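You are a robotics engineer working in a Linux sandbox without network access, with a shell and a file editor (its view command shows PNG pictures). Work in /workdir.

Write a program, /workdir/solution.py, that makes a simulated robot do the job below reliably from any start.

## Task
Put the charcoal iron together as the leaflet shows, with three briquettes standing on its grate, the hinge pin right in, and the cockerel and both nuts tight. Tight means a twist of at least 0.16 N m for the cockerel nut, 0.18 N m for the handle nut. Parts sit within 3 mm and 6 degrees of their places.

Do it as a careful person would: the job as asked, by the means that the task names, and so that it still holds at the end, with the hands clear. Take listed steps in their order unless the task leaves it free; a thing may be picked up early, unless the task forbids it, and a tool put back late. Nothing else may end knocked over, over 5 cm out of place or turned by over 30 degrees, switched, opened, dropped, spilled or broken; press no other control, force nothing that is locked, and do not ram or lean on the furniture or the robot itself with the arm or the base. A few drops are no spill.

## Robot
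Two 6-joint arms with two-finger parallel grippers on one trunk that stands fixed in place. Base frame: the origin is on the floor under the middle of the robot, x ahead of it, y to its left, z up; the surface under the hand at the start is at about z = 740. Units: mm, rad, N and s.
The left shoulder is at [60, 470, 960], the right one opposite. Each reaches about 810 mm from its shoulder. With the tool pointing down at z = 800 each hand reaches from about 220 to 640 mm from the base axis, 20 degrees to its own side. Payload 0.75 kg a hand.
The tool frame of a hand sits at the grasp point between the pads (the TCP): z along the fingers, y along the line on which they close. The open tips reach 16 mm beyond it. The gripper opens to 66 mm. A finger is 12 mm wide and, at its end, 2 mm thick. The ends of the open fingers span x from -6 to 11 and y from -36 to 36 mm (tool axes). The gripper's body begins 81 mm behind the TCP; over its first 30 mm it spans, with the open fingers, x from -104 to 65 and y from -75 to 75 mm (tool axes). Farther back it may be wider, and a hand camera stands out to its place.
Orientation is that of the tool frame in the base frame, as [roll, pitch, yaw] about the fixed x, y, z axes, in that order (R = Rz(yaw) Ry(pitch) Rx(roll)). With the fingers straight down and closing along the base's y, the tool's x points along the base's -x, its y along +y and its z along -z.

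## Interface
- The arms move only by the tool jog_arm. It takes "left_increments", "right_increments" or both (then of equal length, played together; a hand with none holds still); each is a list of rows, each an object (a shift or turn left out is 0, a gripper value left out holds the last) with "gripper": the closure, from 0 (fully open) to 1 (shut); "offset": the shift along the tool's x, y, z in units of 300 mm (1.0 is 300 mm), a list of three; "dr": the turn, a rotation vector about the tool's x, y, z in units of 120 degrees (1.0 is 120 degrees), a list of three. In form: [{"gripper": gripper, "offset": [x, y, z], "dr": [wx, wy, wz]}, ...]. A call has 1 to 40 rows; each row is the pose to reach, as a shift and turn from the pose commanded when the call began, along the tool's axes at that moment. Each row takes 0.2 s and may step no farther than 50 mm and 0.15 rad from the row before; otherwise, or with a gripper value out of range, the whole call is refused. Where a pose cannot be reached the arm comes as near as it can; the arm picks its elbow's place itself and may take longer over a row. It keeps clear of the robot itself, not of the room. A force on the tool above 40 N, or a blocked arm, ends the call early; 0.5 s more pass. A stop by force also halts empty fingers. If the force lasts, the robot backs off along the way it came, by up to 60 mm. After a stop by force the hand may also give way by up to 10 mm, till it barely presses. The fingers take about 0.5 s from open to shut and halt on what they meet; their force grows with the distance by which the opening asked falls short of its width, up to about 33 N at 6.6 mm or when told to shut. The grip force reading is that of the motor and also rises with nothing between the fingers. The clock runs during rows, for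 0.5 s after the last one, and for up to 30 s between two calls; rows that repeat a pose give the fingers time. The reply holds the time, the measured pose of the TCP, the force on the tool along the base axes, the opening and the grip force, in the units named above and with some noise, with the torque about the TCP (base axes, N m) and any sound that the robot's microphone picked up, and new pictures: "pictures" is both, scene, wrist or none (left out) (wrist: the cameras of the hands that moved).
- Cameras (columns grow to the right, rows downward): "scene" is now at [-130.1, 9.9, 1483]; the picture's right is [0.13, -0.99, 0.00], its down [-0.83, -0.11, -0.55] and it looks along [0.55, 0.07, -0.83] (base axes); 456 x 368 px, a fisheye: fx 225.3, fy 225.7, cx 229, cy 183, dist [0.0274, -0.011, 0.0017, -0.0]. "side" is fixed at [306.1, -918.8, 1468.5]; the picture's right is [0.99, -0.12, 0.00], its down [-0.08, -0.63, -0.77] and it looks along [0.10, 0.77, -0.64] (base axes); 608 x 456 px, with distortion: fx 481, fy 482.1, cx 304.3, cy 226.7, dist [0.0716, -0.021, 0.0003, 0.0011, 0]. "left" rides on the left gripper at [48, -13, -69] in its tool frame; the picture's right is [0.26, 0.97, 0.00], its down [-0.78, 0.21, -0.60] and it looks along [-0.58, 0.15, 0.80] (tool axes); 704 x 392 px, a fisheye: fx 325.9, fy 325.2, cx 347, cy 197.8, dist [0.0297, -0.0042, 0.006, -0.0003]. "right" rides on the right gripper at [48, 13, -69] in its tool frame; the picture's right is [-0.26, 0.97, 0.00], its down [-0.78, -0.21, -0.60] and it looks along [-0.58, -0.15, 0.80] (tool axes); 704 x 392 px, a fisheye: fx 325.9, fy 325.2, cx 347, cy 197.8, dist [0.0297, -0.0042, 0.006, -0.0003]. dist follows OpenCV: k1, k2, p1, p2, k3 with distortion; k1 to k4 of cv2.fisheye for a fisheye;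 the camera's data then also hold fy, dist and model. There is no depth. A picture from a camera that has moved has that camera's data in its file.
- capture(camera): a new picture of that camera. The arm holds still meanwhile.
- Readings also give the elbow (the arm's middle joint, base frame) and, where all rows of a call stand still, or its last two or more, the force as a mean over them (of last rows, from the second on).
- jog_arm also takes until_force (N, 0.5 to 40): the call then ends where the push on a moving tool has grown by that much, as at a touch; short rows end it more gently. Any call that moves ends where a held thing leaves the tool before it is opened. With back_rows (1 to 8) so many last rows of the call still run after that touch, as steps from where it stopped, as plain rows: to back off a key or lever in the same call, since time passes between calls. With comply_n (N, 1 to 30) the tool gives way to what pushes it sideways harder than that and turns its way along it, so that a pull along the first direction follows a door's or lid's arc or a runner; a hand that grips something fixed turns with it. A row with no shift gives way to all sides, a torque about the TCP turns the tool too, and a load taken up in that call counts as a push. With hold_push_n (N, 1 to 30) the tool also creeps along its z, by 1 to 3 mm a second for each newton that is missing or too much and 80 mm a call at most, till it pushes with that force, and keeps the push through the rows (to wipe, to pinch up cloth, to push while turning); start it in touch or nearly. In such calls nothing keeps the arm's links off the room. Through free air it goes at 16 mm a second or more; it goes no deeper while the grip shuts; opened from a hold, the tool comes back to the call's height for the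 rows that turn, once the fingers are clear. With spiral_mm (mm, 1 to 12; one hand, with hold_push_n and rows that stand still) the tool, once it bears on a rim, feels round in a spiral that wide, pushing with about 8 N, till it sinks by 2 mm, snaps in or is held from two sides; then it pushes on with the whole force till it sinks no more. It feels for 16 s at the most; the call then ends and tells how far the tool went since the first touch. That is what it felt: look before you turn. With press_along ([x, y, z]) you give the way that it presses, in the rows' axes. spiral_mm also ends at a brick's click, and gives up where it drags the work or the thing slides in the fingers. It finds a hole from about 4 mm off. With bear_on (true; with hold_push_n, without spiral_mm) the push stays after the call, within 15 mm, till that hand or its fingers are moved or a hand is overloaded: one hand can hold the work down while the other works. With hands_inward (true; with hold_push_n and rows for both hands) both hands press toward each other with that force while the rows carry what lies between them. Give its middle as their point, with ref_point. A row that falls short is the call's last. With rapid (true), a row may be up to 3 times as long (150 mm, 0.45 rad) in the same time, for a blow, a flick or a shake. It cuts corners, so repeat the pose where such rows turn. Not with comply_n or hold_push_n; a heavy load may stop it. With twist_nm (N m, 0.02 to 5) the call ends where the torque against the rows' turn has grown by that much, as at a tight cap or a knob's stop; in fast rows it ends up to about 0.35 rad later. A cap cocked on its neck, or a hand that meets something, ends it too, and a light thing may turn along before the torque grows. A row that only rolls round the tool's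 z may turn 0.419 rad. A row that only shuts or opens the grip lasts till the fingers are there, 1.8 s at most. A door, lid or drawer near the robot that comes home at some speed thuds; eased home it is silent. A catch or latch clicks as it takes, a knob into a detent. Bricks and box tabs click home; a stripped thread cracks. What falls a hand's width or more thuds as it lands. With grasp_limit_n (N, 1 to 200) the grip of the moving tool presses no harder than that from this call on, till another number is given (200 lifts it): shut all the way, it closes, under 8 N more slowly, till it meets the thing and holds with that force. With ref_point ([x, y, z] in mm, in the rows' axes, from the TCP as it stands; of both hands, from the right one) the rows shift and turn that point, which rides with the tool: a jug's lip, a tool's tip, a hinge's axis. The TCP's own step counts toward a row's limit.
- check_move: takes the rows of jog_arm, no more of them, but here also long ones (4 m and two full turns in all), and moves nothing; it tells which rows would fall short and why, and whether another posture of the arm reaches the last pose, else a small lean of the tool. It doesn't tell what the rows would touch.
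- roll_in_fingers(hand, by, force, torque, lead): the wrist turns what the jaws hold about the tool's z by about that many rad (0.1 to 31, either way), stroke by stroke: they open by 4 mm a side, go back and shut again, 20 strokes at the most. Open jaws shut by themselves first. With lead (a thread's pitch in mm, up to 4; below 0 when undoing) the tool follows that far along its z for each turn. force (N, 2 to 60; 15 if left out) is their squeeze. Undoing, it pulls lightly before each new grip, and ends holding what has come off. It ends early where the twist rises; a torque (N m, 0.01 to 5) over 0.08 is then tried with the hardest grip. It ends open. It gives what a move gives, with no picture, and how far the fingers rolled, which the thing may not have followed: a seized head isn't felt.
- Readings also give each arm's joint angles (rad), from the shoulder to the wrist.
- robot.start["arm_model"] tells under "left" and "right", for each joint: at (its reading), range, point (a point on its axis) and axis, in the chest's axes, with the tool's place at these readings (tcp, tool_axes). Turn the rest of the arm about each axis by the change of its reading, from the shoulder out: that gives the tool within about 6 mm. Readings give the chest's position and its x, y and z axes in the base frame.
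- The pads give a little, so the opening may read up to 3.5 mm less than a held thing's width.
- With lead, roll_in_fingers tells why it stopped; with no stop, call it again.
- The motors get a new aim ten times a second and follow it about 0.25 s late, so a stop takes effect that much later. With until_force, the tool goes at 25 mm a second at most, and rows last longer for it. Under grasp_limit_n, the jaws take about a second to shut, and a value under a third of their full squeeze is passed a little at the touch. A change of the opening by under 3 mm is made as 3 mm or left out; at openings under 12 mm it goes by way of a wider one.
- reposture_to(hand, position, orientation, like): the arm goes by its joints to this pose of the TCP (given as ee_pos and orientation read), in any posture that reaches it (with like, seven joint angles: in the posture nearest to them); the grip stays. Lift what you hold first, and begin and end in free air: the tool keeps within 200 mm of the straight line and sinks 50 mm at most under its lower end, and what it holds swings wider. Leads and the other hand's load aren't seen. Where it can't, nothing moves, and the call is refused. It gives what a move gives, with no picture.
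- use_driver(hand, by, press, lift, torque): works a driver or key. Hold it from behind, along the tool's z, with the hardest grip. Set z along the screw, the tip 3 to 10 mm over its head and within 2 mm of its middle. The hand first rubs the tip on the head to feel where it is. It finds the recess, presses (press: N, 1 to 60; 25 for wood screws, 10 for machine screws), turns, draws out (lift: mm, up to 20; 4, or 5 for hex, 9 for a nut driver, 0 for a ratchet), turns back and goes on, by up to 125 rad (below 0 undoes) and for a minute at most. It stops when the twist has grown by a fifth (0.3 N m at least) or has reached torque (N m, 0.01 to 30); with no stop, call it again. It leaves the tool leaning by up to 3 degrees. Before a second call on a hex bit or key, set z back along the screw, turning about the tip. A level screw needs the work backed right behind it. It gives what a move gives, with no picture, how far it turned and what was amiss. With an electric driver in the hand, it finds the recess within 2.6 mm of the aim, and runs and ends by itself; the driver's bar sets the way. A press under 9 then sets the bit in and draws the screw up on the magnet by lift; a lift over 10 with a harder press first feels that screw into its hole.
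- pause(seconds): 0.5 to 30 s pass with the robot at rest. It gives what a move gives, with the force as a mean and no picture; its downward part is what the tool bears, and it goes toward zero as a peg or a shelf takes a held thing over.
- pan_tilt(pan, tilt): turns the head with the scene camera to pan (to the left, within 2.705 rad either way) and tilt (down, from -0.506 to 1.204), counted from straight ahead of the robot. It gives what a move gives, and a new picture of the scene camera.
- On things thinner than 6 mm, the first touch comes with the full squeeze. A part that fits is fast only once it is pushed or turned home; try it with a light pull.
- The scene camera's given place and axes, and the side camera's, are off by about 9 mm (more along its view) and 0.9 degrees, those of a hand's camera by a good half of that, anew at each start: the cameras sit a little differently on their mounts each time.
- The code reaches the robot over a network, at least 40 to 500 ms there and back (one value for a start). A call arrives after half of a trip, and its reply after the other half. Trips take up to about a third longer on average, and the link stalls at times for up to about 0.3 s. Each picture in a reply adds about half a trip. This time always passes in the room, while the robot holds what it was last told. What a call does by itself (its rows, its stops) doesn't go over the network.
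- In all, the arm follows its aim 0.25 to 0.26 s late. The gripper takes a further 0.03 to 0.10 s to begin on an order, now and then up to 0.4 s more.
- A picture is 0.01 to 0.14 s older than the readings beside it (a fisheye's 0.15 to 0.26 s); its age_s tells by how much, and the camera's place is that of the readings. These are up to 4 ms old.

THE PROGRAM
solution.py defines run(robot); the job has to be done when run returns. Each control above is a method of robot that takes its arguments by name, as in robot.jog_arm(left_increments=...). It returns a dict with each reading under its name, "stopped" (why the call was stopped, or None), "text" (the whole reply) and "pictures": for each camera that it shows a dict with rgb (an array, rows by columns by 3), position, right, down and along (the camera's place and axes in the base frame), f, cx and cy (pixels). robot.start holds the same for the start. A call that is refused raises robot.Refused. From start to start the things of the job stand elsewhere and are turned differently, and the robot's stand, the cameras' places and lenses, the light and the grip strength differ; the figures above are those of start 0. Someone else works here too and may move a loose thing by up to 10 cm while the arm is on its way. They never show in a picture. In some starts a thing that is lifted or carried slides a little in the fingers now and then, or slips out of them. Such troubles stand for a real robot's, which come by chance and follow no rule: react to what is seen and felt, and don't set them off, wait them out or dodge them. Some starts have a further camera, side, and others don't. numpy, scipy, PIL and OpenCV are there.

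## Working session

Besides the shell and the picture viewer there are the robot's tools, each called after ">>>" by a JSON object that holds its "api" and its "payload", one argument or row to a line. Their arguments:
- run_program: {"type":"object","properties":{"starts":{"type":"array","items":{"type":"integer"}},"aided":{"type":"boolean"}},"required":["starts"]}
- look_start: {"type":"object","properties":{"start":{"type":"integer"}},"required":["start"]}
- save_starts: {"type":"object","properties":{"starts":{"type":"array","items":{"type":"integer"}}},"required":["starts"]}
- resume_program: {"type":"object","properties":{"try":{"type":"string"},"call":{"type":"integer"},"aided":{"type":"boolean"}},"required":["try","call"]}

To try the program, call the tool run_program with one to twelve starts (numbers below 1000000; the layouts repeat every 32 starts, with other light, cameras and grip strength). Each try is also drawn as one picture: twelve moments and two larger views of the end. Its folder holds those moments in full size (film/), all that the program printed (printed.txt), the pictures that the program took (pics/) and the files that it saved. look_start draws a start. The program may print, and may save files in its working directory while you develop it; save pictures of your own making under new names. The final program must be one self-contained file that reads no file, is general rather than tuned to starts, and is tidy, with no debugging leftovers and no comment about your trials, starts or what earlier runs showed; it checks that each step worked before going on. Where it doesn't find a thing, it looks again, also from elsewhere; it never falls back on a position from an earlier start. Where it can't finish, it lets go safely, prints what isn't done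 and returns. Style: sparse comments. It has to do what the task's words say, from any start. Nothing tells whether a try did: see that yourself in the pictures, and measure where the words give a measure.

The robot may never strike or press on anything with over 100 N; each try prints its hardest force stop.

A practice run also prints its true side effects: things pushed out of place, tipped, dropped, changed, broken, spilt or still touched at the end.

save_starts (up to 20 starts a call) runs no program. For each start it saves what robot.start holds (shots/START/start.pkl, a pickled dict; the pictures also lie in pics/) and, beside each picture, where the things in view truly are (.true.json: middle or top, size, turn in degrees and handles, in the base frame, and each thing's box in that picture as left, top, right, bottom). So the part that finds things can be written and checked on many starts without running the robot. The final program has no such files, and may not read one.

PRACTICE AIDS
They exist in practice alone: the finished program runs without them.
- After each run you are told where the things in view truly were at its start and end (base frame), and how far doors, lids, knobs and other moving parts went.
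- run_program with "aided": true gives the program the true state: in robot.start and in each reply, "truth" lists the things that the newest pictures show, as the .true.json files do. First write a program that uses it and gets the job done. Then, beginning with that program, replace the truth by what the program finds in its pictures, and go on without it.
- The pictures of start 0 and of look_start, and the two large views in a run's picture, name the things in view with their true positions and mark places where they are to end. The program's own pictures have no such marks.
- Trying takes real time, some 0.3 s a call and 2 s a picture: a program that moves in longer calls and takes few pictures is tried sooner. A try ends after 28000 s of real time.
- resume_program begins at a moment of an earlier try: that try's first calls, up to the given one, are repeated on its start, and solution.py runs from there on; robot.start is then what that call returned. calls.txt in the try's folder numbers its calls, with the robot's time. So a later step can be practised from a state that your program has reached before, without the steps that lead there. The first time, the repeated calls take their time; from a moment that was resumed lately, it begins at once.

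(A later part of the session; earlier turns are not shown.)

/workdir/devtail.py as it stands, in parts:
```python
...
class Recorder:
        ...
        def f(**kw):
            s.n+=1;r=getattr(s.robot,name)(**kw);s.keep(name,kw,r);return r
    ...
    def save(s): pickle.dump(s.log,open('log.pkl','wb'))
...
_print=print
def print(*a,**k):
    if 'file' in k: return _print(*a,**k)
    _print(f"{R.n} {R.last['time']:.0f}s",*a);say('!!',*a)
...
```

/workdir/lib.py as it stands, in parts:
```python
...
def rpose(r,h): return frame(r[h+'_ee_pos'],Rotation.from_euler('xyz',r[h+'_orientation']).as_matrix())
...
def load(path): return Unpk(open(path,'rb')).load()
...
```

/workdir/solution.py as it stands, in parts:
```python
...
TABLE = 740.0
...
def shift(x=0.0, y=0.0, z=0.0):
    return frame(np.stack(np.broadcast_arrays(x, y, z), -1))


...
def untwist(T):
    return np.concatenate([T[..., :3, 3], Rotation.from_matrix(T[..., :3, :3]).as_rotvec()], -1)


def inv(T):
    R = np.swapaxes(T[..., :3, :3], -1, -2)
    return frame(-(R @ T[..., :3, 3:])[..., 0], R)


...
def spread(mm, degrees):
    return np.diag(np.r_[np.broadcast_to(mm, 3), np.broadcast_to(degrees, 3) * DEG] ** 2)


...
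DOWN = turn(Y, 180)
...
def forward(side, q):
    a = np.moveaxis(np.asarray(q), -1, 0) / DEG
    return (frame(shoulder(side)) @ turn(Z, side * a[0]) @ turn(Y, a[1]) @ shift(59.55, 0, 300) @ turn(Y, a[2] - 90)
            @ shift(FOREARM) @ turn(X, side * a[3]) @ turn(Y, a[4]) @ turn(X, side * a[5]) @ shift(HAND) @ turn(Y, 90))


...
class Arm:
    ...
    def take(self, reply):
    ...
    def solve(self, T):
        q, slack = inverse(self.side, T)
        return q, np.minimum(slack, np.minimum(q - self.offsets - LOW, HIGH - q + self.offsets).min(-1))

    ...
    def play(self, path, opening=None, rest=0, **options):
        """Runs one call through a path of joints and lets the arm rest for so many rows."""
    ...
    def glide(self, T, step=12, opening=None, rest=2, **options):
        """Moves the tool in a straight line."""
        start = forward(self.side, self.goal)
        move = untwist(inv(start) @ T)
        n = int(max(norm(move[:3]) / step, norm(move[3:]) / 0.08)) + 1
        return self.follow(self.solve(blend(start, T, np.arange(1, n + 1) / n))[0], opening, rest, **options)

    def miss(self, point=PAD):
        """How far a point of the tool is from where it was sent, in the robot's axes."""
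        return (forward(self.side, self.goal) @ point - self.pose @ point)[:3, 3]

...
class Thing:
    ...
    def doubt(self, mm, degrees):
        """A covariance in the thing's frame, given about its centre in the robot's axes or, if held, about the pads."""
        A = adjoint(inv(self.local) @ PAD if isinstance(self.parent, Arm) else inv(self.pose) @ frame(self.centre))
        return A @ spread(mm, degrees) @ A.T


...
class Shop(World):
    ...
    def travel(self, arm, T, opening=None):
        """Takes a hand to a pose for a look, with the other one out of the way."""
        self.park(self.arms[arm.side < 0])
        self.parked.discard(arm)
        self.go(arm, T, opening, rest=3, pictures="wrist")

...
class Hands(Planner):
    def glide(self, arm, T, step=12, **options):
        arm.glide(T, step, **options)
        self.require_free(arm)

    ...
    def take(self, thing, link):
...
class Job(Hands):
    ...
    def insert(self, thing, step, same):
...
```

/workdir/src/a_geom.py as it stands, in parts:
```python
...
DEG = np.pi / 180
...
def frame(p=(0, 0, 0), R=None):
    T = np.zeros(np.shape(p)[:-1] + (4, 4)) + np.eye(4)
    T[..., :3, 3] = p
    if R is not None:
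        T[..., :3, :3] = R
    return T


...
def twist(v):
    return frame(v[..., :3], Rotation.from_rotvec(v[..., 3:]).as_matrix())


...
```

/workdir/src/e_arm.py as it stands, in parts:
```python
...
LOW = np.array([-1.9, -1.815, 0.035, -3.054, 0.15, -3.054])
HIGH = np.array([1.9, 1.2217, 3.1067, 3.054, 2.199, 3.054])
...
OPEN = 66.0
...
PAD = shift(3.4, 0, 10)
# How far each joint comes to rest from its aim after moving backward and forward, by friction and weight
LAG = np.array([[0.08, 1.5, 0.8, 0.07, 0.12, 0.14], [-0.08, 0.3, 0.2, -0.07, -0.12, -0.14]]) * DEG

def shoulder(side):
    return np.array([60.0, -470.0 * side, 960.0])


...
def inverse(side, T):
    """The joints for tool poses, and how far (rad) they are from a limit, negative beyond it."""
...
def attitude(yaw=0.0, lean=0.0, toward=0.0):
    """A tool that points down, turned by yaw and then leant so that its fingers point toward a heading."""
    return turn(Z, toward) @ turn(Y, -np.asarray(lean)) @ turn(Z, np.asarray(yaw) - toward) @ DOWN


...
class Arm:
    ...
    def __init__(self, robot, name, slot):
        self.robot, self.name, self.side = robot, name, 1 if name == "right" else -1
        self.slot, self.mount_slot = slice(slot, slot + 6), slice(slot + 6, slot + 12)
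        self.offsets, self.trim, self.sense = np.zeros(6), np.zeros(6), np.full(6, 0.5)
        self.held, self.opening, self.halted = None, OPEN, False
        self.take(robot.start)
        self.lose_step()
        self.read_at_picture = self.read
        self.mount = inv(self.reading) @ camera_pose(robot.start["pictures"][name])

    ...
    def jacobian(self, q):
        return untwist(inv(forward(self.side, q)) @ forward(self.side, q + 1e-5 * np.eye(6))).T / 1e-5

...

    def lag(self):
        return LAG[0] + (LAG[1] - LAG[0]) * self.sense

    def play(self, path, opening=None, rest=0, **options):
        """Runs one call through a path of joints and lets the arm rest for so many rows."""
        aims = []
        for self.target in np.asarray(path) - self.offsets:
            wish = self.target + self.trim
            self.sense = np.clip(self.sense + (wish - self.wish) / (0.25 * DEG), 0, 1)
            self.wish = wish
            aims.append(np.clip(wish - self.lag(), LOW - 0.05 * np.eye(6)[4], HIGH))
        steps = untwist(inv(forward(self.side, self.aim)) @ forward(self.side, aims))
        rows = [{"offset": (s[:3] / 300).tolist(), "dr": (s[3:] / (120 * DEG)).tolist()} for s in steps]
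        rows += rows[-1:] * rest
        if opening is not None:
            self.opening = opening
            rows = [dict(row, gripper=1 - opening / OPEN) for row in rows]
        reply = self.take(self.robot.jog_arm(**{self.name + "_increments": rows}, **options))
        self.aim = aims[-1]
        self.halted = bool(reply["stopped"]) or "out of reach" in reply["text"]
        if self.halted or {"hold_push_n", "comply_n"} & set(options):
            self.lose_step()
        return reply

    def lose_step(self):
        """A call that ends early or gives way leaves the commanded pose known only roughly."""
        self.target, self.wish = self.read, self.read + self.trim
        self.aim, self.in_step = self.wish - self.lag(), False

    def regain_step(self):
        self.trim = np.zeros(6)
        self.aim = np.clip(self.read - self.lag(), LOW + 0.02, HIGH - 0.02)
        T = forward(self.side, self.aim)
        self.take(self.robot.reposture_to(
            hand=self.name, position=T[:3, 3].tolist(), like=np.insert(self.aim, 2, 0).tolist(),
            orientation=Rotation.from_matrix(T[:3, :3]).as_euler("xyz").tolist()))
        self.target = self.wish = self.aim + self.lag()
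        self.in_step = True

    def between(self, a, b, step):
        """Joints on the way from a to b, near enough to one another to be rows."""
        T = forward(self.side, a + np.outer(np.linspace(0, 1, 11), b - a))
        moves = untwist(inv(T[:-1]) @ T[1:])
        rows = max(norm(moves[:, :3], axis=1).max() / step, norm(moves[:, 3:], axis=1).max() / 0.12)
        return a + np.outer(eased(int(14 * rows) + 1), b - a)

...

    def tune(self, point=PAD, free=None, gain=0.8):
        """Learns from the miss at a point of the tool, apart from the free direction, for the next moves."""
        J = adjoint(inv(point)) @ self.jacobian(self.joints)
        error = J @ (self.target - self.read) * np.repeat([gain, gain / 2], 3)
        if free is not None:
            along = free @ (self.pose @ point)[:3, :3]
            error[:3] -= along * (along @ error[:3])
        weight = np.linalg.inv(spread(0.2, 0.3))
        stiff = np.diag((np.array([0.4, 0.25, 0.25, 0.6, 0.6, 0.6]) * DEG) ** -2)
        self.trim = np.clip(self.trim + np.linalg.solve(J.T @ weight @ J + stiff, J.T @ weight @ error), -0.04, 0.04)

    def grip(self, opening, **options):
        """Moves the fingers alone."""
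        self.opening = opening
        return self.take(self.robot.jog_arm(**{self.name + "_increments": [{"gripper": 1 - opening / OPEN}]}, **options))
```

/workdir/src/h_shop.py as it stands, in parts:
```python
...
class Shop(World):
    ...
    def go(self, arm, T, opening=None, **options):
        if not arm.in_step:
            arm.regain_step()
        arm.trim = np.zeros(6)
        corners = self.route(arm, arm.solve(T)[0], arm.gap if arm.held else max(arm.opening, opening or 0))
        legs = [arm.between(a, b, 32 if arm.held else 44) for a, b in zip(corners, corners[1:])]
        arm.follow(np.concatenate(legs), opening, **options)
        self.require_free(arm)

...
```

View /workdir/v/a.png

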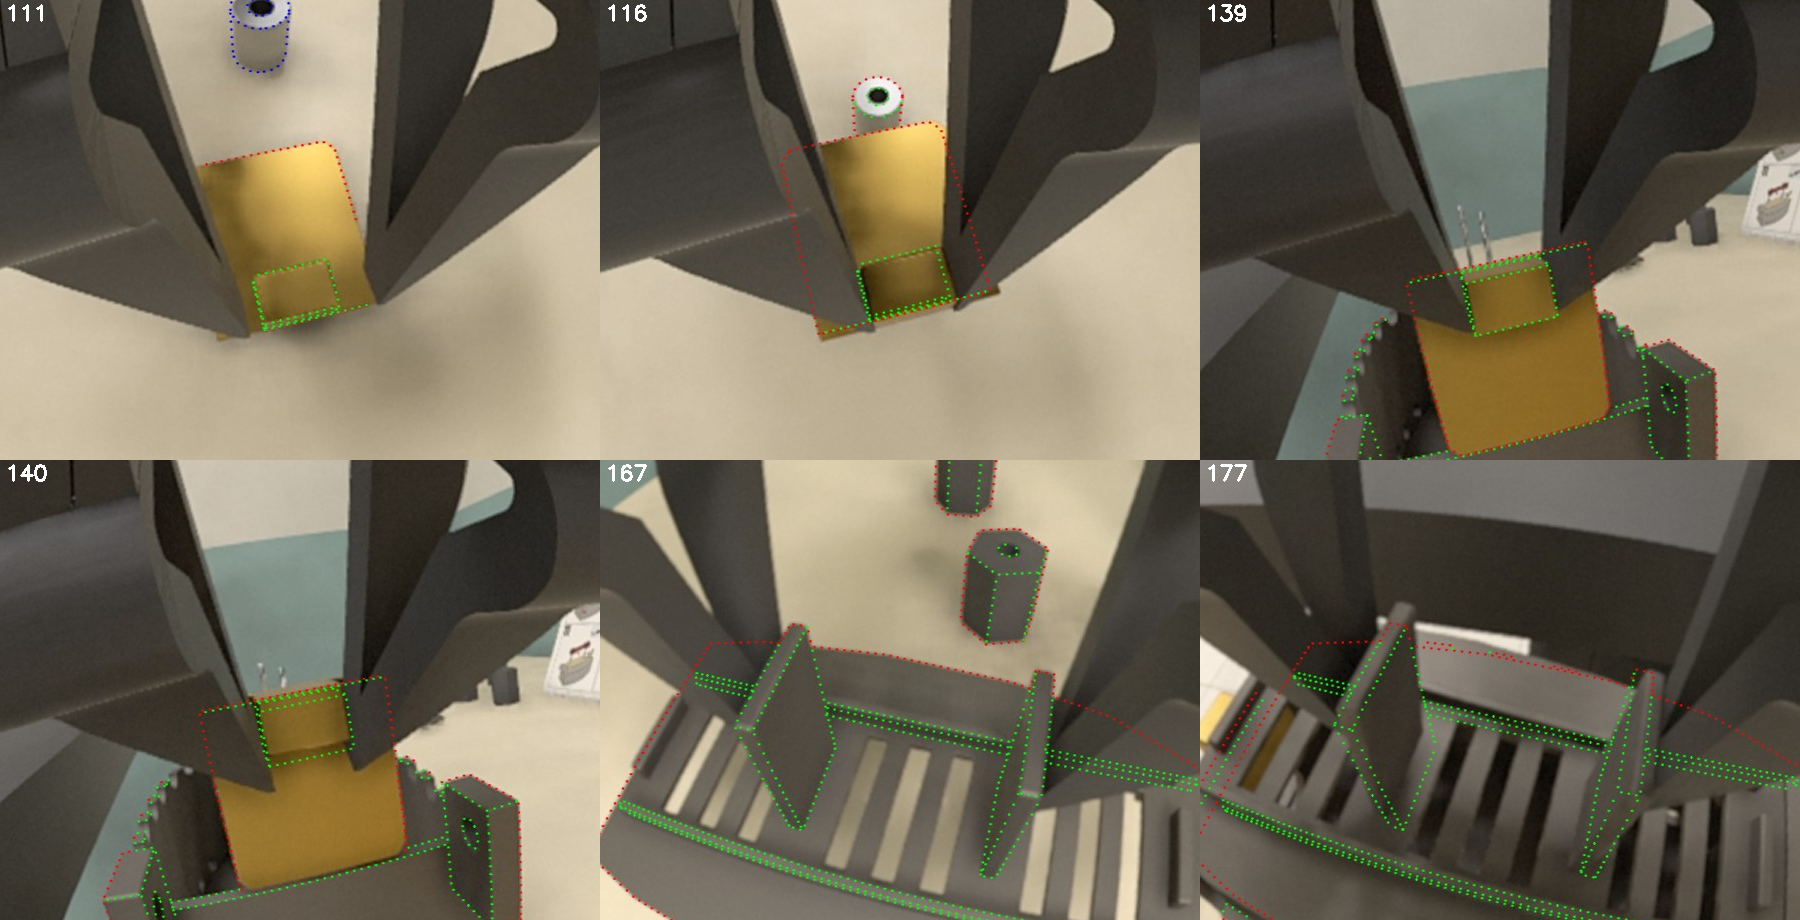

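```bash
cd /workdir && export OMP_NUM_THREADS=1 && cat > t14.py <<'E'
exec(open('/workdir/lib.py').read())
def joints_log(run):
    L=pickle.load(open(f'runs/{run}/log.pkl','rb'));out={'left':[],'right':[]};cmd={}
    for l in L[1:]:
        r=l['reply']
        for h,s in(('left',-1),('right',1)):
            if l['name']=='reposture_to' and l['kw']['hand']==h:
                cmd[h]=frame(l['kw']['position'],Rotation.from_euler('xyz',l['kw']['orientation']).as_matrix())
                out[h].append(dict(n=l['n'],t=r['time'],aims=inverse(s,cmd[h])[0][None],q=inverse(s,rpose(r,h))[0],gap=r[h+'_finger_gap'],F=r[h+'_wrist_force'],rep=1))
            rows=l['kw'].get(h+'_increments')
            if rows and h in cmd:
                T=cmd[h]@twist(np.array([np.r_[np.array(x.get('offset',[0]*3))*300,np.array(x.get('dr',[0]*3))*120*DEG] for x in rows]))
                cmd[h]=T[-1]
                if r['stopped'] or 'out of reach' in r['text']: del cmd[h];continue
                out[h].append(dict(n=l['n'],t=r['time'],aims=inverse(s,T)[0],q=inverse(s,rpose(r,h))[0],gap=r[h+'_finger_gap'],F=r[h+'_wrist_force'],rep=0))
    return out
if __name__=='__main__':
    J=joints_log(sys.argv[1])[sys.argv[2]];a,b=int(sys.argv[3]),int(sys.argv[4]);prev=None
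    for j in J:
        if a<=j['n']<=b and prev: print(j['n'],len(j['aims']),'daim',(j['aims'][-1]-prev['aims'][-1])/DEG,'dq',(j['q']-prev['q'])/DEG,'err',(j['q']-j['aims'][-1])/DEG)
        prev=j
E
python3 t14.py 013_start1 left 154 175;python3 t14.py 013_start1 right 22 28; python3 t14.py 013_start1 right 54 60; python3 t14.py 013_start18 left 0 20;  python3 - <<'E'
import pickle
L=pickle.load(open('/workdir/runs/013_start18/log.pkl','rb'))
for l in L:
    r=l['reply']
    if l['n']==0 or r['stopped']: print(l['n'],r['left_ee_pos'],r['left_elbow'],r['left_joint angles'])
E
```

```text
154 17 daim [  5.26  66.13 -47.77   6.84  -4.42  15.2 ] dq [  5.22  65.7  -46.8    6.49  -4.41  14.81] err [-0.01 -0.23  1.6  -0.21 -0.17 -0.36]
155 7 daim [  0.89   2.92  10.71   0.56 -13.32  -0.95] dq [  0.81   3.14   9.43   0.62 -13.29  -0.2 ] err [-0.09 -0.    0.32 -0.15 -0.14  0.4 ]
156 4 daim [ 0.16  1.33  1.15 -0.18 -2.15 -0.15] dq [ 0.08  1.46  0.93 -0.03 -1.86 -0.33] err [-0.17  0.13  0.09  0.    0.15  0.22]
157 5 daim [ 0.09  1.17  0.44 -0.1  -1.6  -0.11] dq [-0.03  1.2   0.52 -0.03 -1.88 -0.3 ] err [-0.29  0.16  0.18  0.07 -0.13  0.03]
158 3 daim [ 0.09 -0.36  0.01  0.01  0.28  0.13] dq [ 0.28  0.04  0.02 -0.09 -0.01  0.07] err [-0.1   0.56  0.18 -0.03 -0.42 -0.03]
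159 3 daim [-0.14 -0.52 -0.04 -0.03  0.27  0.01] dq [-0.    0.07 -0.1  -0.01  0.9  -0.04] err [ 0.04  1.15  0.13 -0.02  0.22 -0.09]
160 9 daim [  3.1  -18.75   8.7   -7.31  -4.51   6.32] dq [  3.05 -18.     8.98  -7.3   -5.01   6.55] err [-0.01  1.9   0.41 -0.   -0.28  0.14]
161 7 daim [ -0.08   7.81   4.66  -0.   -11.39   0.  ] dq [ -0.07   6.12   4.7    0.02 -11.59  -0.16] err [-0.    0.21  0.45  0.02 -0.49 -0.02]
162 4 daim [-0.07  1.89  0.62 -0.05 -2.27  0.09] dq [ 0.02  1.89  0.57 -0.03 -1.9   0.06] err [ 0.09  0.21  0.4   0.05 -0.11 -0.05]
163 5 daim [-0.07  1.54  0.09 -0.04 -1.6   0.06] dq [-0.04  1.45  0.07 -0.02 -1.47  0.04] err [ 0.12  0.12  0.37  0.06  0.02 -0.07]
164 3 daim [-0.03  0.1  -0.01 -0.   -0.11  0.01] dq [ 0.04  0.18 -0.02 -0.06 -0.    0.02] err [ 0.19  0.2   0.36 -0.    0.13 -0.06]
165 3 daim [-0.06 -0.05 -0.16  0.02 -0.03  0.  ] dq [-0.08  0.27 -0.22  0.07  0.18 -0.13] err [ 0.17  0.52  0.3   0.05  0.33 -0.19]
166 1 daim [0. 0. 0. 0. 0. 0.] dq [ 0.   -0.03  0.06 -0.   -0.15  0.12] err [ 0.17  0.49  0.36  0.05  0.19 -0.07]
167 9 daim [ 0.   -6.92 -2.54  0.02  8.06 -0.06] dq [-0.19 -5.23 -2.   -0.1   7.74  0.02] err [-0.02  2.18  0.9  -0.08 -0.14  0.01]
168 22 daim [ 18.84   7.13 -32.51   0.12  26.62 -59.02] dq [ 18.9    5.65 -32.38   0.23  26.58 -58.97] err [ 0.04  0.69  1.02  0.04 -0.18  0.06]
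169 22 daim [ 27.62  19.76 -34.82   0.16  15.04 -87.43] dq [ 27.46  19.84 -34.98   0.12  15.28 -87.47] err [-0.12  0.77  0.86 -0.    0.06  0.03]
170 7 daim [  0.71  -2.36  14.3    0.   -12.78  -2.24] dq [  0.75  -1.3   12.97  -0.06 -11.79  -2.28] err [-0.08  1.83 -0.47 -0.07  1.05 -0.01]
171 5 daim [-0.06 -0.13  2.84 -0.03 -3.46  0.13] dq [ 0.01 -0.24  2.72  0.13 -3.98  0.05] err [-0.01  1.72 -0.6   0.08  0.53 -0.09]
172 4 daim [-0.26  0.85  1.34  0.21 -1.   -0.04] dq [-0.19 -0.11  1.54  0.28 -1.28 -0.43] err [ 0.06  0.77 -0.39  0.15  0.24 -0.48]
173 3 daim [-0.01  0.66  0.44 -0.04 -0.29  0.37] dq [-0.1   0.03  0.54  0.1  -0.51  0.09] err [-0.02  0.13 -0.3   0.29  0.02 -0.76]
174 3 daim [ 0.08  0.06  0.08 -0.09  0.18  0.18] dq [ 0.03 -0.11  0.53 -0.09 -0.33  0.46] err [-0.07 -0.04  0.16  0.29 -0.48 -0.48]
175 3 daim [ 0.08 -0.15 -0.02 -0.07  0.15  0.  ] dq [-0.05 -0.02  0.07  0.13 -0.04 -0.  ] err [-0.19  0.09  0.24  0.49 -0.67 -0.48]
22 22 daim [ 4.16  0.96  6.89  7.06 -0.37 85.36] dq [ 4.19  0.98  6.98  6.97 -0.54 85.75] err [ 0.01  0.42 -0.06 -0.35  0.02 -0.03]
23 7 daim [ -0.14   6.75   3.49   0.09 -10.1   -0.05] dq [  0.07   6.71   3.57   0.06 -10.08   0.11] err [ 0.22  0.37  0.03 -0.38  0.04  0.13]
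24 4 daim [-0.15  1.76  0.17 -0.1  -2.   -0.08] dq [-0.22  1.82  0.15  0.11 -1.91 -0.14] err [ 0.15  0.44  0.   -0.17  0.13  0.07]
25 4 daim [ 0.06  1.25  0.12 -0.06 -1.54 -0.14] dq [-0.02  1.02  0.55  0.07 -1.93 -0.04] err [ 0.07  0.21  0.44 -0.03 -0.26  0.17]
26 3 daim [ 0.05  0.03 -0.22 -0.04 -0.06 -0.05] dq [ 0.03  0.23  0.02 -0.05 -0.05  0.06] err [ 0.05  0.41  0.68 -0.04 -0.24  0.28]
27 3 daim [ 0.03 -0.71 -0.47 -0.03  0.1  -0.08] dq [-0.03  0.03 -0.58 -0.12  0.27 -0.49] err [-0.01  1.16  0.56 -0.14 -0.07 -0.13]
28 1 daim [0. 0. 0. 0. 0. 0.] dq [ 0.01  0.03 -0.11  0.15  0.09 -0.08] err [-0.01  1.18  0.45  0.02  0.02 -0.21]
54 12 daim [  9.49  17.29 -17.89  -0.     0.61 -20.72] dq [  9.2   18.32 -19.49   0.09   1.4  -21.18] err [-0.04  1.54 -1.19  0.02  1.12  0.05]
55 7 daim [ -0.3    1.04  13.07   0.28 -13.8   -0.11] dq [  0.03   0.01  14.16   0.17 -14.86  -0.14] err [ 0.29  0.51 -0.09 -0.1   0.06  0.02]
56 4 daim [-0.2   1.06  1.21  0.09 -1.98 -0.07] dq [-0.28  0.8   2.08  0.07 -2.37  0.07] err [ 0.21  0.25  0.78 -0.12 -0.33  0.17]
57 4 daim [ 0.09  0.72  0.57 -0.09 -1.6   0.09] dq [-0.    0.95 -0.07  0.03 -1.29 -0.08] err [ 0.12  0.47  0.13  0.   -0.02 -0.  ]
58 3 daim [ 0.06  0.03  0.06 -0.02  0.2   0.08] dq [-0.01  0.08  0.57 -0.09 -0.12  0.04] err [ 0.06  0.53  0.65 -0.07 -0.34 -0.04]
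59 3 daim [ 0.09 -0.95 -0.51  0.03 -0.05  0.07] dq [-0.   -0.   -0.87 -0.01  0.47 -0.04] err [-0.04  1.48  0.28 -0.1   0.18 -0.15]
60 1 daim [0. 0. 0. 0. 0. 0.] dq [ 0.   -0.12  0.24 -0.   -0.12  0.01] err [-0.03  1.36  0.52 -0.1   0.07 -0.15]
5 1 daim [ 4.79 16.8  -6.63  1.85  8.97  4.7 ] dq [ 4.56 16.38 -6.35  2.01  8.91  4.4 ] err [-0.08  0.32  0.78 -0.07 -0.12 -0.14]
7 1 daim [ 0.28  0.61 -0.54 -0.01  0.85  0.42] dq [ 0.28  0.61 -0.54 -0.01  0.85  0.42] err [-0.08  0.32  0.78 -0.07 -0.12 -0.14]
9 1 daim [ 0.05  0.93 -0.4   0.26  0.43  0.16] dq [ 0.17  0.9  -0.39  0.19  0.45  0.27] err [ 0.04  0.29  0.79 -0.14 -0.09 -0.03]
10 6 daim [ 0.62  2.24 -0.45  0.44  0.87  0.2 ] dq [ 0.38  1.99 -0.52  0.41  0.79  0.18] err [-0.19  0.04  0.72 -0.16 -0.17 -0.05]
11 22 daim [  0.24  29.47 -39.62 -26.43 -10.94 -77.61] dq [  0.38  29.71 -39.53 -26.05 -10.55 -77.32] err [-0.06  0.28  0.81  0.22  0.22  0.24]
12 18 daim [ 28.87  10.44 -13.74 -13.94  -5.19 -29.11] dq [ 28.77  11.06 -14.95 -13.67  -4.81 -29.62] err [-0.16  0.9  -0.39  0.49  0.61 -0.27]
13 14 daim [ 24.24 -27.36  42.61   1.04   2.36   8.96] dq [ 24.18 -26.83  43.2    0.87   1.66   9.1 ] err [-0.22  1.43  0.19  0.33 -0.09 -0.14]
14 24 daim [  3.43  -3.92   6.81  17.31 -49.57 -72.43] dq [  3.4   -5.26   7.2   17.26 -49.72 -72.68] err [-0.26  0.09  0.59  0.28 -0.24 -0.39]
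15 14 daim [-27.07  26.48 -37.71  28.16   8.68  -4.39] dq [-26.78  26.73 -37.5   27.51   9.17  -4.01] err [ 0.04  0.33  0.8  -0.37  0.25 -0.01]
16 14 daim [ 12.27   1.29  -9.69 -27.1   29.96  -0.31] dq [ 12.07   1.56  -9.8  -26.36  29.53  -0.16] err [-0.16  0.6   0.69  0.36 -0.18  0.14]
17 22 daim [-16.42 -28.34  25.51   8.24   9.15  79.27] dq [-16.1  -27.49  25.11   7.88   9.09  78.67] err [ 0.16  1.45  0.3   0.01 -0.24 -0.46]
0 [298.9, 469.6, 1036.2] [2.2, 470.0, 1260.0] [0.003, -0.386, 0.0, 2.039, -0.002, 1.501, 0.003]
4 [311.0, 442.7, 1000.9] [88.0, 468.1, 1265.0] [0.086, -0.103, 0.0, 1.927, 0.03, 1.656, 0.084]
6 [311.0, 441.5, 1001.3] [91.1, 467.0, 1263.9] [0.091, -0.094, 0.0, 1.918, 0.03, 1.67, 0.091]
8 [312.0, 440.3, 999.3] [95.9, 466.9, 1263.9] [0.091, -0.077, 0.0, 1.913, 0.033, 1.677, 0.093]
18 [394.8, 340.9, 1070.0] [95.2, 454.1, 1263.1] [0.438, -0.07, 0.0, 1.628, -0.127, 1.485, -0.998]
```

```bash
cd /workdir && ls shots/18/pics; cat src/*.py devtail.py > solution.py; cat >> solution.py <<'E'
def run(robot):
    global R,LOG
    LOG=open('trace.txt','w');R=Recorder(robot);w=Job(R);a=w.arms[1]
    w.bounds=np.array([(0,-570,TABLE+100),(690,570,2000)])
    w.travel(a,shift(335,-50,920)@DOWN)
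    def rep(name,f,n=10):
        Q=[];P=[];t=R.last['time']
        for i in range(n): f(i);Q.append((a.read-a.target)/DEG);P.append(a.miss())
        Q=np.array(Q);P=np.array(P)
        np.set_printoptions(precision=2)
        _print(name,f"{(R.last['time']-t)/n:.1f}s sd q",Q.std(0),'step',np.diff(Q,axis=0).std(0),'mm',P.std(0),'step',np.diff(P,axis=0).std(0),'mean',P.mean(0))
    rep('pause',lambda i:a.take(R.pause(seconds=.5)))
    rep('still1',lambda i:a.play([a.goal]))
    rep('still6',lambda i:a.play([a.goal],rest=5))
    rep('down1',lambda i:a.glide(shift(z=-1)@forward(1,a.goal),rest=0))
    rep('down1r',lambda i:a.glide(shift(z=-1)@forward(1,a.goal),rest=4))
    rep('pause',lambda i:a.take(R.pause(seconds=.5)))
    rep('down4r',lambda i:a.glide(shift(z=-4)@forward(1,a.goal),rest=2))
    def ud(i,**k):
        T=forward(1,a.goal);a.play(a.solve(shift(z=np.array([6,6,3,0]))@T)[0],rest=2,**k)
    rep('updown',ud)
    rep('updown_uf',lambda i:ud(i,until_force=30))
    R.save()
E
```

```text
000_left.json
000_left.png
000_left.true.json
000_right.json
000_right.png
000_right.true.json
000_scene.json
000_scene.png
000_scene.true.json
000_side.json
000_side.png
000_side.true.json
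```

>>> {"api": "run_program", "payload": {
  "starts": [1,2]
}}

```text
start 1: the program ran to its end; ended at 145 s after 94 calls; force stops 0; side effects: none; picture: runs/014_start1/film.png
truly, at the start (base frame, mm): charcoal iron body middle [499.0, 74.0, 787.0], turned 87.0 degrees; air shutter middle [546.0, -100.0, 746.0], turned -170.0 degrees; fire grate middle [478.0, 315.0, 768.0], turned -79.0 degrees; charcoal briquette middle [708.0, 392.0, 762.0], turned 78.0 degrees; charcoal briquette middle [611.0, 335.0, 762.0], turned -27.0 degrees; charcoal briquette middle [629.0, 267.0, 762.0], turned -24.0 degrees; iron lid middle [337.0, 234.0, 792.0], turned -89.0 degrees; hinge pin middle [445.0, -376.0, 756.0], turned -88.0 degrees; heat shield middle [563.0, -293.0, 759.0], turned -101.0 degrees; wooden handle middle [337.0, -48.0, 752.0], turned -140.0 degrees; short sleeve middle [488.0, -102.0, 750.0], turned 144.0 degrees; long sleeve middle [281.0, -149.0, 759.0], turned 130.0 degrees; short sleeve middle [287.0, -404.0, 750.0], turned 143.0 degrees; long sleeve middle [379.0, -246.0, 767.0], turned -101.0 degrees; cockerel nut middle [289.0, -256.0, 749.0], turned 35.0 degrees; handle nut middle [407.0, -484.0, 747.0], turned 113.0 degrees
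truly, at the end (base frame, mm): charcoal iron body middle [499.0, 74.0, 787.0], turned 87.0 degrees; air shutter middle [546.0, -100.0, 746.0], turned -170.0 degrees; fire grate middle [478.0, 315.0, 768.0], turned -79.0 degrees; charcoal briquette middle [708.0, 392.0, 762.0], turned 78.0 degrees; charcoal briquette middle [611.0, 335.0, 762.0], turned -27.0 degrees; charcoal briquette middle [629.0, 267.0, 762.0], turned -24.0 degrees; iron lid middle [337.0, 234.0, 792.0], turned -89.0 degrees; hinge pin middle [445.0, -376.0, 756.0], turned -88.0 degrees; heat shield middle [563.0, -293.0, 759.0], turned -101.0 degrees; wooden handle middle [337.0, -48.0, 752.0], turned -140.0 degrees; short sleeve middle [488.0, -102.0, 750.0], turned 144.0 degrees; long sleeve middle [281.0, -149.0, 759.0], turned 130.0 degrees; short sleeve middle [287.0, -404.0, 750.0], turned 143.0 degrees; long sleeve middle [379.0, -246.0, 767.0], turned -101.0 degrees; cockerel nut middle [289.0, -256.0, 749.0], turned 35.0 degrees; handle nut middle [407.0, -484.0, 747.0], turned 113.0 degrees
pause 1.2s sd q [0.02 0.05 0.06 0.04 0.06 0.05] step [0.02 0.02 0.04 0.04 0.05 0.06] mm [0.14 0.37 0.11] step [0.05 0.05 0.05] mean [-0.16 -1.31  1.94]
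still1 0.9s sd q [0.   0.03 0.03 0.   0.01 0.  ] step [0.   0.01 0.02 0.   0.01 0.  ] mm [0.05 0.1  0.12] step [0.03 0.05 0.05] mean [-0.34 -2.09  2.32]
still6 1.9s sd q [0.03 0.03 0.01 0.   0.03 0.03] step [0.03 0.01 0.02 0.   0.02 0.03] mm [0.18 0.16 0.24] step [0.19 0.12 0.12] mean [-0.68 -2.31  3.14]
down1 0.9s sd q [0.02 0.13 0.14 0.03 0.17 0.02] step [0.02 0.04 0.14 0.04 0.13 0.03] mm [0.36 0.69 0.8 ] step [0.24 0.33 0.69] mean [-0.01 -1.05  3.03]
down1r 1.7s sd q [0.02 0.09 0.13 0.06 0.15 0.02] step [0.03 0.04 0.08 0.06 0.1  0.04] mm [0.24 0.31 1.36] step [0.32 0.19 0.26] mean [ 0.7  -0.25  1.13]
pause 1.2s sd q [0.01 0.06 0.06 0.03 0.05 0.03] step [0.02 0.04 0.05 0.04 0.06 0.04] mm [0.13 0.21 0.7 ] step [0.05 0.05 0.11] mean [ 1.13 -0.04  0.67]
down4r 1.3s sd q [0.01 0.09 0.13 0.02 0.09 0.02] step [0.02 0.11 0.13 0.03 0.08 0.02] mm [0.18 0.33 0.46] step [0.24 0.26 0.6 ] mean [ 0.56 -1.05 -0.65]
updown 1.9s sd q [0.05 0.11 0.29 0.04 0.21 0.11] step [0.03 0.14 0.36 0.04 0.26 0.1 ] mm [0.41 1.03 1.04] step [0.54 1.13 1.56] mean [ 0.81 -0.54  0.75]
updown_uf 2.9s sd q [0.09 0.15 0.31 0.08 0.27 0.15] step [0.08 0.08 0.32 0.14 0.28 0.16] mm [0.5  1.03 1.17] step [0.71 1.08 1.35] mean [-0.16 -0.63 -0.06]

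start 2: the program ran to its end; ended at 152 s after 94 calls; force stops 0; side effects: none; picture: runs/014_start2/film.png
truly, at the start (base frame, mm): charcoal iron body middle [581.0, 37.0, 787.0], turned -94.0 degrees; air shutter middle [636.0, -179.0, 746.0], turned -141.0 degrees; fire grate middle [516.0, 346.0, 768.0], turned -91.0 degrees; charcoal briquette middle [616.0, 406.0, 762.0], turned 49.0 degrees; charcoal briquette middle [704.0, 298.0, 762.0], turned 111.0 degrees; charcoal briquette middle [634.0, 246.0, 762.0], turned -69.0 degrees; iron lid middle [337.0, 276.0, 792.0], turned -86.0 degrees; hinge pin middle [431.0, -370.0, 756.0], turned -90.0 degrees; heat shield middle [532.0, -285.0, 759.0], turned -90.0 degrees; wooden handle middle [380.0, -42.0, 752.0], turned 166.0 degrees; short sleeve middle [360.0, -133.0, 750.0], turned -131.0 degrees; long sleeve middle [487.0, 10.0, 759.0], turned -136.0 degrees; short sleeve middle [469.0, -316.0, 758.0], turned -159.0 degrees; long sleeve middle [628.0, -375.0, 759.0], turned 137.0 degrees; cockerel nut middle [282.0, -377.0, 749.0], turned -43.0 degrees; handle nut middle [537.0, -403.0, 747.0], turned -168.0 degrees
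truly, at the end (base frame, mm): charcoal iron body middle [581.0, 37.0, 787.0], turned -94.0 degrees; air shutter middle [636.0, -179.0, 746.0], turned -141.0 degrees; fire grate middle [516.0, 346.0, 768.0], turned -91.0 degrees; charcoal briquette middle [616.0, 406.0, 762.0], turned 49.0 degrees; charcoal briquette middle [704.0, 298.0, 762.0], turned 111.0 degrees; charcoal briquette middle [634.0, 246.0, 762.0], turned -69.0 degrees; iron lid middle [337.0, 276.0, 792.0], turned -86.0 degrees; hinge pin middle [431.0, -370.0, 756.0], turned -90.0 degrees; heat shield middle [532.0, -285.0, 759.0], turned -90.0 degrees; wooden handle middle [380.0, -42.0, 752.0], turned 166.0 degrees; short sleeve middle [360.0, -133.0, 750.0], turned -131.0 degrees; long sleeve middle [487.0, 10.0, 759.0], turned -136.0 degrees; short sleeve middle [469.0, -316.0, 758.0], turned -159.0 degrees; long sleeve middle [628.0, -375.0, 759.0], turned 137.0 degrees; cockerel nut middle [282.0, -377.0, 749.0], turned -43.0 degrees; handle nut middle [537.0, -403.0, 747.0], turned -168.0 degrees
pause 1.2s sd q [0.02 0.05 0.07 0.04 0.05 0.03] step [0.02 0.02 0.04 0.04 0.05 0.02] mm [0.15 0.38 0.09] step [0.07 0.09 0.05] mean [-0.6  -0.77  1.25]
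still1 0.9s sd q [0.02 0.04 0.02 0.05 0.03 0.06] step [0.02 0.02 0.03 0.05 0.02 0.07] mm [0.05 0.19 0.24] step [0.03 0.07 0.06] mean [-0.73 -1.6   1.72]
still6 1.9s sd q [0.02 0.04 0.05 0.03 0.05 0.04] step [0.01 0.03 0.05 0.02 0.05 0.04] mm [0.09 0.06 0.12] step [0.05 0.06 0.07] mean [-0.99 -1.76  2.39]
down1 0.9s sd q [0.02 0.15 0.15 0.03 0.06 0.02] step [0.02 0.03 0.1  0.04 0.1  0.03] mm [0.38 0.47 0.77] step [0.26 0.28 0.45] mean [ 0.79 -0.36  3.21]
down1r 1.8s sd q [0.02 0.03 0.16 0.02 0.11 0.04] step [0.03 0.04 0.07 0.03 0.09 0.04] mm [0.37 0.36 0.83] step [0.22 0.2  0.27] mean [ 1.09 -0.39  0.78]
pause 1.2s sd q [0.01 0.09 0.08 0.03 0.08 0.02] step [0.02 0.06 0.1  0.04 0.09 0.03] mm [0.1  0.16 0.77] step [0.11 0.1  0.13] mean [ 0.74 -0.64  1.23]
down4r 1.4s sd q [0.01 0.09 0.14 0.03 0.09 0.02] step [0.02 0.12 0.18 0.05 0.13 0.03] mm [0.26 0.33 0.51] step [0.27 0.36 0.84] mean [ 0.46 -0.79 -0.39]
updown 2.0s sd q [0.03 0.05 0.15 0.1  0.15 0.1 ] step [0.03 0.06 0.21 0.19 0.15 0.11] mm [0.36 0.5  0.85] step [0.64 0.72 1.01] mean [ 0.43 -0.59  1.03]
updown_uf 3.0s sd q [0.01 0.13 0.12 0.06 0.12 0.06] step [0.01 0.12 0.2  0.05 0.19 0.07] mm [0.33 0.48 0.84] step [0.49 0.68 0.79] mean [ 0.63 -0.61  1.32]
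```

View /workdir/shots/18/pics/000_scene.png

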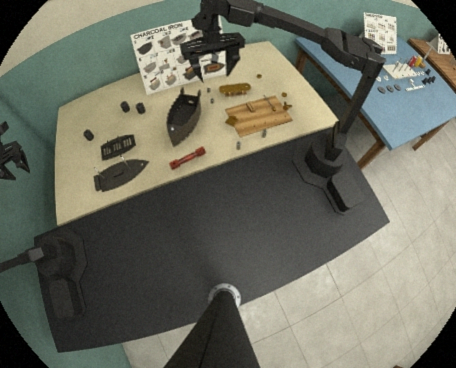

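```bash
cd /workdir && python3 - <<'E'
import cv2,numpy as np,pickle
a=cv2.imread('shots/18/pics/000_side.png');b=cv2.imread('shots/18/pics/000_left.png')[::-1,::-1]
g=lambda im:(255*(im/255.)**.7).astype(np.uint8)
cv2.imwrite('v/a.png',np.hstack([cv2.resize(g(a),None,fx=1.5,fy=1.5),cv2.resize(g(b),(900,684))]))
for st in range(32):
    r=pickle.load(open(f'shots/{st}/start.pkl','rb'))
    print(st,np.round(r['left_joint angles'],1)[[0,1]],np.round(r['right_joint angles'],1)[[0,1]],end='; ')
L=pickle.load(open('runs/012_start18/log.pkl','rb'))
for l in L[:14]: print(l['reply']['left_ee_pos'],l['reply']['left_elbow'],l['reply']['stopped'])
E
```

```text
0 [0.9 0.4] [0.9 0.1]; 1 [0.9 0.2] [0.9 0.3]; 2 [0.9 0.3] [0.9 0.3]; 3 [0.9 0.1] [0.9 0.5]; 4 [0.9 0.2] [0.7 0.2]; 5 [0.9 0.1] [0.9 0.4]; 6 [1.  0.1] [-0.7  0. ]; 7 [0.8 0.3] [0.9 0.4]; 8 [ 0.7 -0. ] [1.  0.7]; 9 [0.9 0.3] [0.9 0.3]; 10 [0.9 0.3] [0.7 0.3]; 11 [0.5 0. ] [1.1 0.6]; 12 [0.7 0.1] [0.9 0.3]; 13 [0.9 0.2] [0.9 0.3]; 14 [0.7 0.1] [1.  0.6]; 15 [0.9 0.1] [1.  0.6]; 16 [0.9 0.3] [0.7 0.2]; 17 [0.9 0.2] [0.9 0.2]; 18 [ 0.  -0.4] [0.9 0.1]; 19 [0.9 0.2] [1.  0.1]; 20 [0.4 0.2] [0.9 0.4]; 21 [ 0.  -0.4] [0.9 0.1]; 22 [1.1 0.3] [0.7 0.2]; 23 [0.9 0.2] [1.  0.2]; 24 [0.9 0.2] [0.9 0.4]; 25 [0.9 0.4] [0.7 0.2]; 26 [0.9 0.1] [0.9 0.3]; 27 [0.7 0. ] [1.  0.6]; 28 [0.9 0.3] [1.  0.1]; 29 [0.9 0.2] [0.9 0.3]; 30 [1.  0.2] [0.9 0.4]; 31 [0.9 0.4] [0.9 0.2]; [298.9, 469.6, 1036.2] [2.2, 470.0, 1260.0] None
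[299.0, 469.9, 1036.4] [2.2, 470.0, 1260.0] None
[259.7, 498.7, 1083.1] [-36.9, 456.1, 1250.1] None
[259.6, 499.3, 1083.8] [-36.9, 456.1, 1250.1] None
[259.7, 499.4, 1084.5] [-37.9, 456.0, 1249.0] None
[390.8, 535.1, 1120.0] [86.0, 474.0, 1265.0] stopped in row 11 (left hand): the arm was blocked (upper arm on something outside); the commanded pose is now the measured one
[389.3, 534.8, 1120.2] [86.0, 474.0, 1265.0] None
[390.7, 534.2, 1120.2] [86.0, 474.0, 1265.0] stopped in row 3 (left hand): the arm was blocked (upper arm on something outside); the commanded pose is now the measured one
[390.5, 534.1, 1120.2] [86.0, 474.0, 1265.0] None
[391.6, 532.0, 1120.0] [86.0, 474.0, 1265.0] stopped in row 3 (left hand): the arm was blocked (upper arm on something outside); the commanded pose is now the measured one
[391.6, 532.0, 1120.1] [86.0, 474.0, 1265.0] None
[310.0, 290.7, 1113.0] [68.0, 467.0, 1266.1] None
[300.9, 149.4, 1102.1] [144.1, 371.9, 1237.0] None
[480.5, 272.2, 1079.8] [233.0, 417.0, 1207.0] None
```

View /workdir/v/a.png

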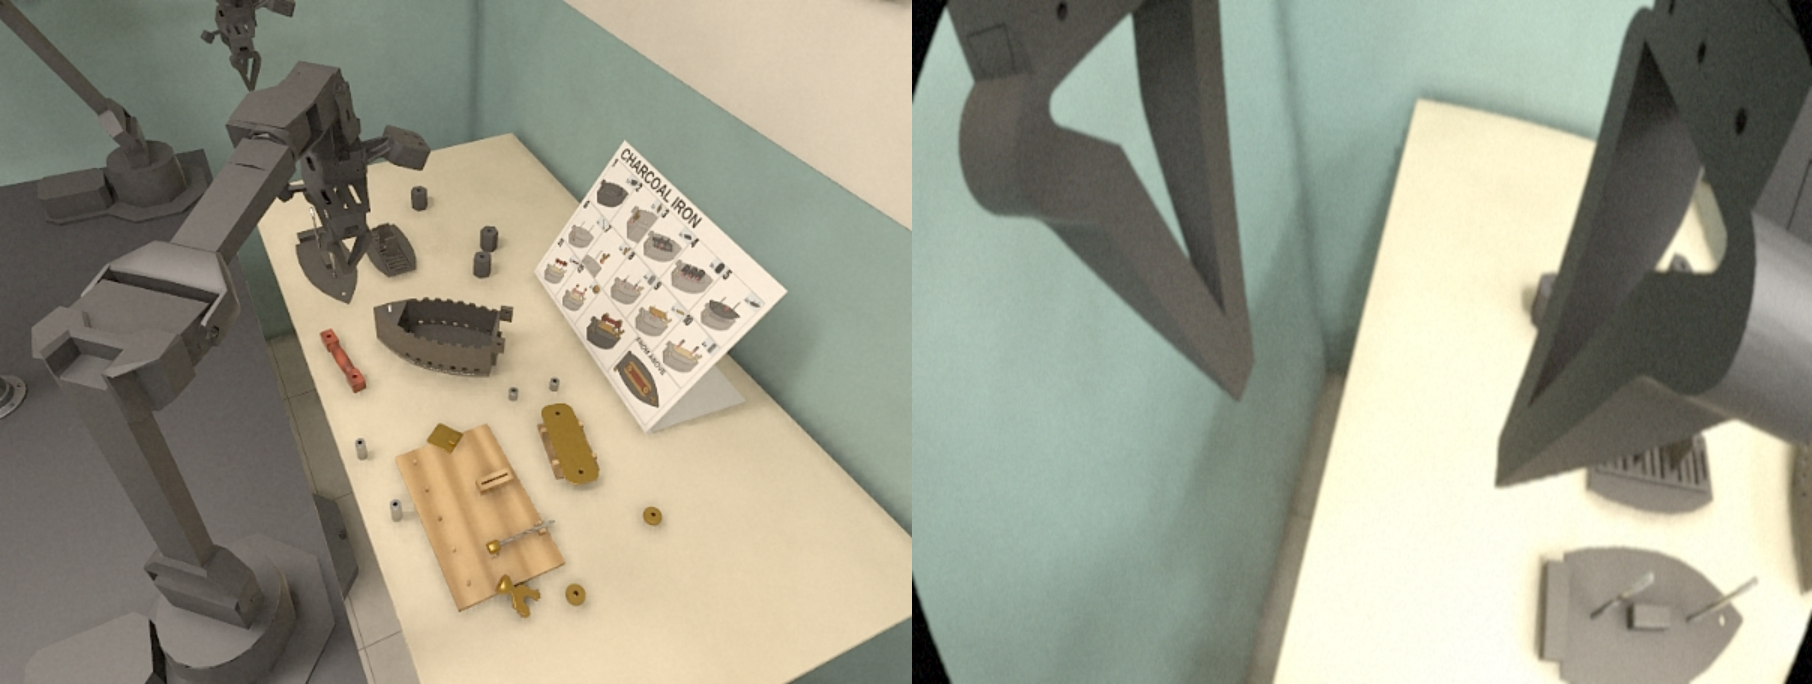

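```bash
cd /workdir && cp -r src src_v1 && python3 - <<'E'
p='src/e_arm.py';s=open(p).read()
a=s.index('    def lag(self)');b=s.index('    def between')
s=s[:a]+'''    def play(self, path, opening=None, rest=0, **options):
        """Runs one call through a path of joints, aiming past them by their lag, and lets the arm rest for some rows."""
        aims, aim, place = [], self.aim, self.read
        self.sense = np.zeros(6)
        for self.target in np.asarray(path) - self.offsets:
            moving = abs(self.target - place) > 0.04 * DEG
            self.sense = np.where(moving, np.sign(self.target - place), self.sense)
            place = np.where(moving, self.target, place)
            aim = np.where(self.sense != 0, self.target - self.sag + self.sense * self.drag, aim)
            aims.append(np.clip(aim, LOW - 0.05 * np.eye(6)[4], HIGH))
        self.aim, start = aims[-1], self.aim
        return self.send(inv(forward(self.side, start)) @ forward(self.side, aims), opening, rest, **options)

    def send(self, moves, opening=None, rest=0, **options):
        rows = [{"offset": (s[:3] / 300).tolist(), "dr": (s[3:] / (120 * DEG)).tolist()} for s in untwist(moves)]
        rows += rows[-1:] * rest
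        if opening is not None:
            self.opening = opening
            rows = [dict(row, gripper=1 - opening / OPEN) for row in rows]
        reply = self.take(self.robot.jog_arm(**{self.name + "_increments": rows}, **options))
        self.halted = bool(reply["stopped"]) or "out of reach" in reply["text"]
        if self.halted or {"hold_push_n", "comply_n"} & set(options):
            self.lose_step()
        return reply

    def lose_step(self):
        """A call that ends early or gives way leaves the commanded pose known only roughly."""
        self.target, self.aim, self.in_step = self.read, self.read - self.sag, False

    def regain_step(self):
        self.aim = np.clip(self.read - self.sag, LOW + 0.02, HIGH - 0.02)
        T = forward(self.side, self.aim)
        self.take(self.robot.reposture_to(
            hand=self.name, position=T[:3, 3].tolist(), like=np.insert(self.aim, 2, 0).tolist(),
            orientation=Rotation.from_matrix(T[:3, :3]).as_euler("xyz").tolist()))
        self.target, self.in_step = self.read, True

    def unlearn(self):
        """The sag changes with the posture and the load."""
        self.sag = SAG.copy()
        self.doubt[:6] = self.doubt[:, :6] = 0
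        self.doubt[:6, :6] = np.diag((np.array([0.08, 0.5, 0.5, 0.2, 0.3, 0.2]) * DEG) ** 2)

'''+s[b:]
a=s.index('    def tune(self');b=s.index('    def grip(self')
s=s[:a]+'''    def tune(self):
        """Learns the joints' sag and drag from where the last move, a free one, has ended."""
        moved = self.sense != 0
        J = self.jacobian(self.joints)
        back = np.linalg.inv(J)
        noise = back @ spread(NOISE[0], NOISE[1]) @ back.T + np.eye(6) * (NOISE[2] * DEG) ** 2
        H = np.c_[np.eye(6), -np.diag(self.sense)][moved]
        self.doubt[:6, :6] += noise * NOISE[3] + np.diag((np.array([0, 0.03, 0.03, 0, 0, 0]) * DEG) ** 2)
        gain = np.linalg.solve(H @ self.doubt @ H.T + noise[moved][:, moved], H @ self.doubt).T
        change = gain @ (self.read - self.target)[moved]
        self.sag, self.drag = self.sag + change[:6], np.maximum(self.drag + change[6:], 0)
        self.doubt -= gain @ H @ self.doubt
        self.sense = np.zeros(6)

'''+s[b:]
s=s.replace('''        self.offsets, self.trim, self.sense = np.zeros(6), np.zeros(6), np.full(6, 0.5)
''','''        self.offsets, self.sense, self.drag = np.zeros(6), np.zeros(6), DRAG.copy()
        self.doubt = np.diag(np.r_[np.zeros(6), 0.3 * DRAG] ** 2)
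        self.unlearn()
''')
a=s.index('# How far each joint comes');b=s.index('def shoulder')
s=s[:a]+'''# How far each joint comes to rest from its aim, by weight and by friction
SAG, DRAG = np.array([[0, 0.9, 0.5, 0, 0, 0], [0.08, 0.6, 0.3, 0.07, 0.12, 0.14]]) * DEG
NOISE = [0.3, 0.08, 0.04, 0.3]


'''+s[b:]
open(p,'w').write(s)
p='src/h_shop.py';s=open(p).read()
s=s.replace("        arm.trim = np.zeros(6)\n","        arm.unlearn()\n")
open(p,'w').write(s)
E
cat src/*.py devtail.py > solution.py; cat >> solution.py <<'E'
def run(robot):
    global R,LOG
    LOG=open('trace.txt','w');R=Recorder(robot);w=Job(R);a=w.arms[1];w.parked={w.arms[0]}
    R.pan_tilt(pan=1.3,tilt=0.2)
    w.bounds=np.array([(0,-570,TABLE+100),(690,570,2000)])
    rng=np.random.default_rng(1);out=[]
    for i in range(10):
        T=shift(rng.uniform(310,360),rng.uniform(-120,0),rng.uniform(860,900))@attitude(rng.uniform(-120,120),rng.choice([0,15]),60)
        if a.solve(shift(z=30)@T)[1]<.05: continue
        w.go(a,shift(z=30)@T,rest=3);m=[a.miss()]
        for z,st in((15,8),(9,6),(5.5,4),(2.5,3),(-1,2),(-7,3)):
            a.tune();a.glide(shift(z=z)@T,st,rest=2);m.append(a.miss())
        out.append(m)
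    out=np.array(out);np.set_printoptions(precision=2)
    _print('rms xy',np.sqrt((out[...,:2]**2).sum(2).mean(0)),'z',np.sqrt((out[...,2]**2).mean(0)),'mean z',out[...,2].mean(0),a.drag/DEG,a.sag/DEG,len(out))
    R.save()
E
```

```text
(no output)
```

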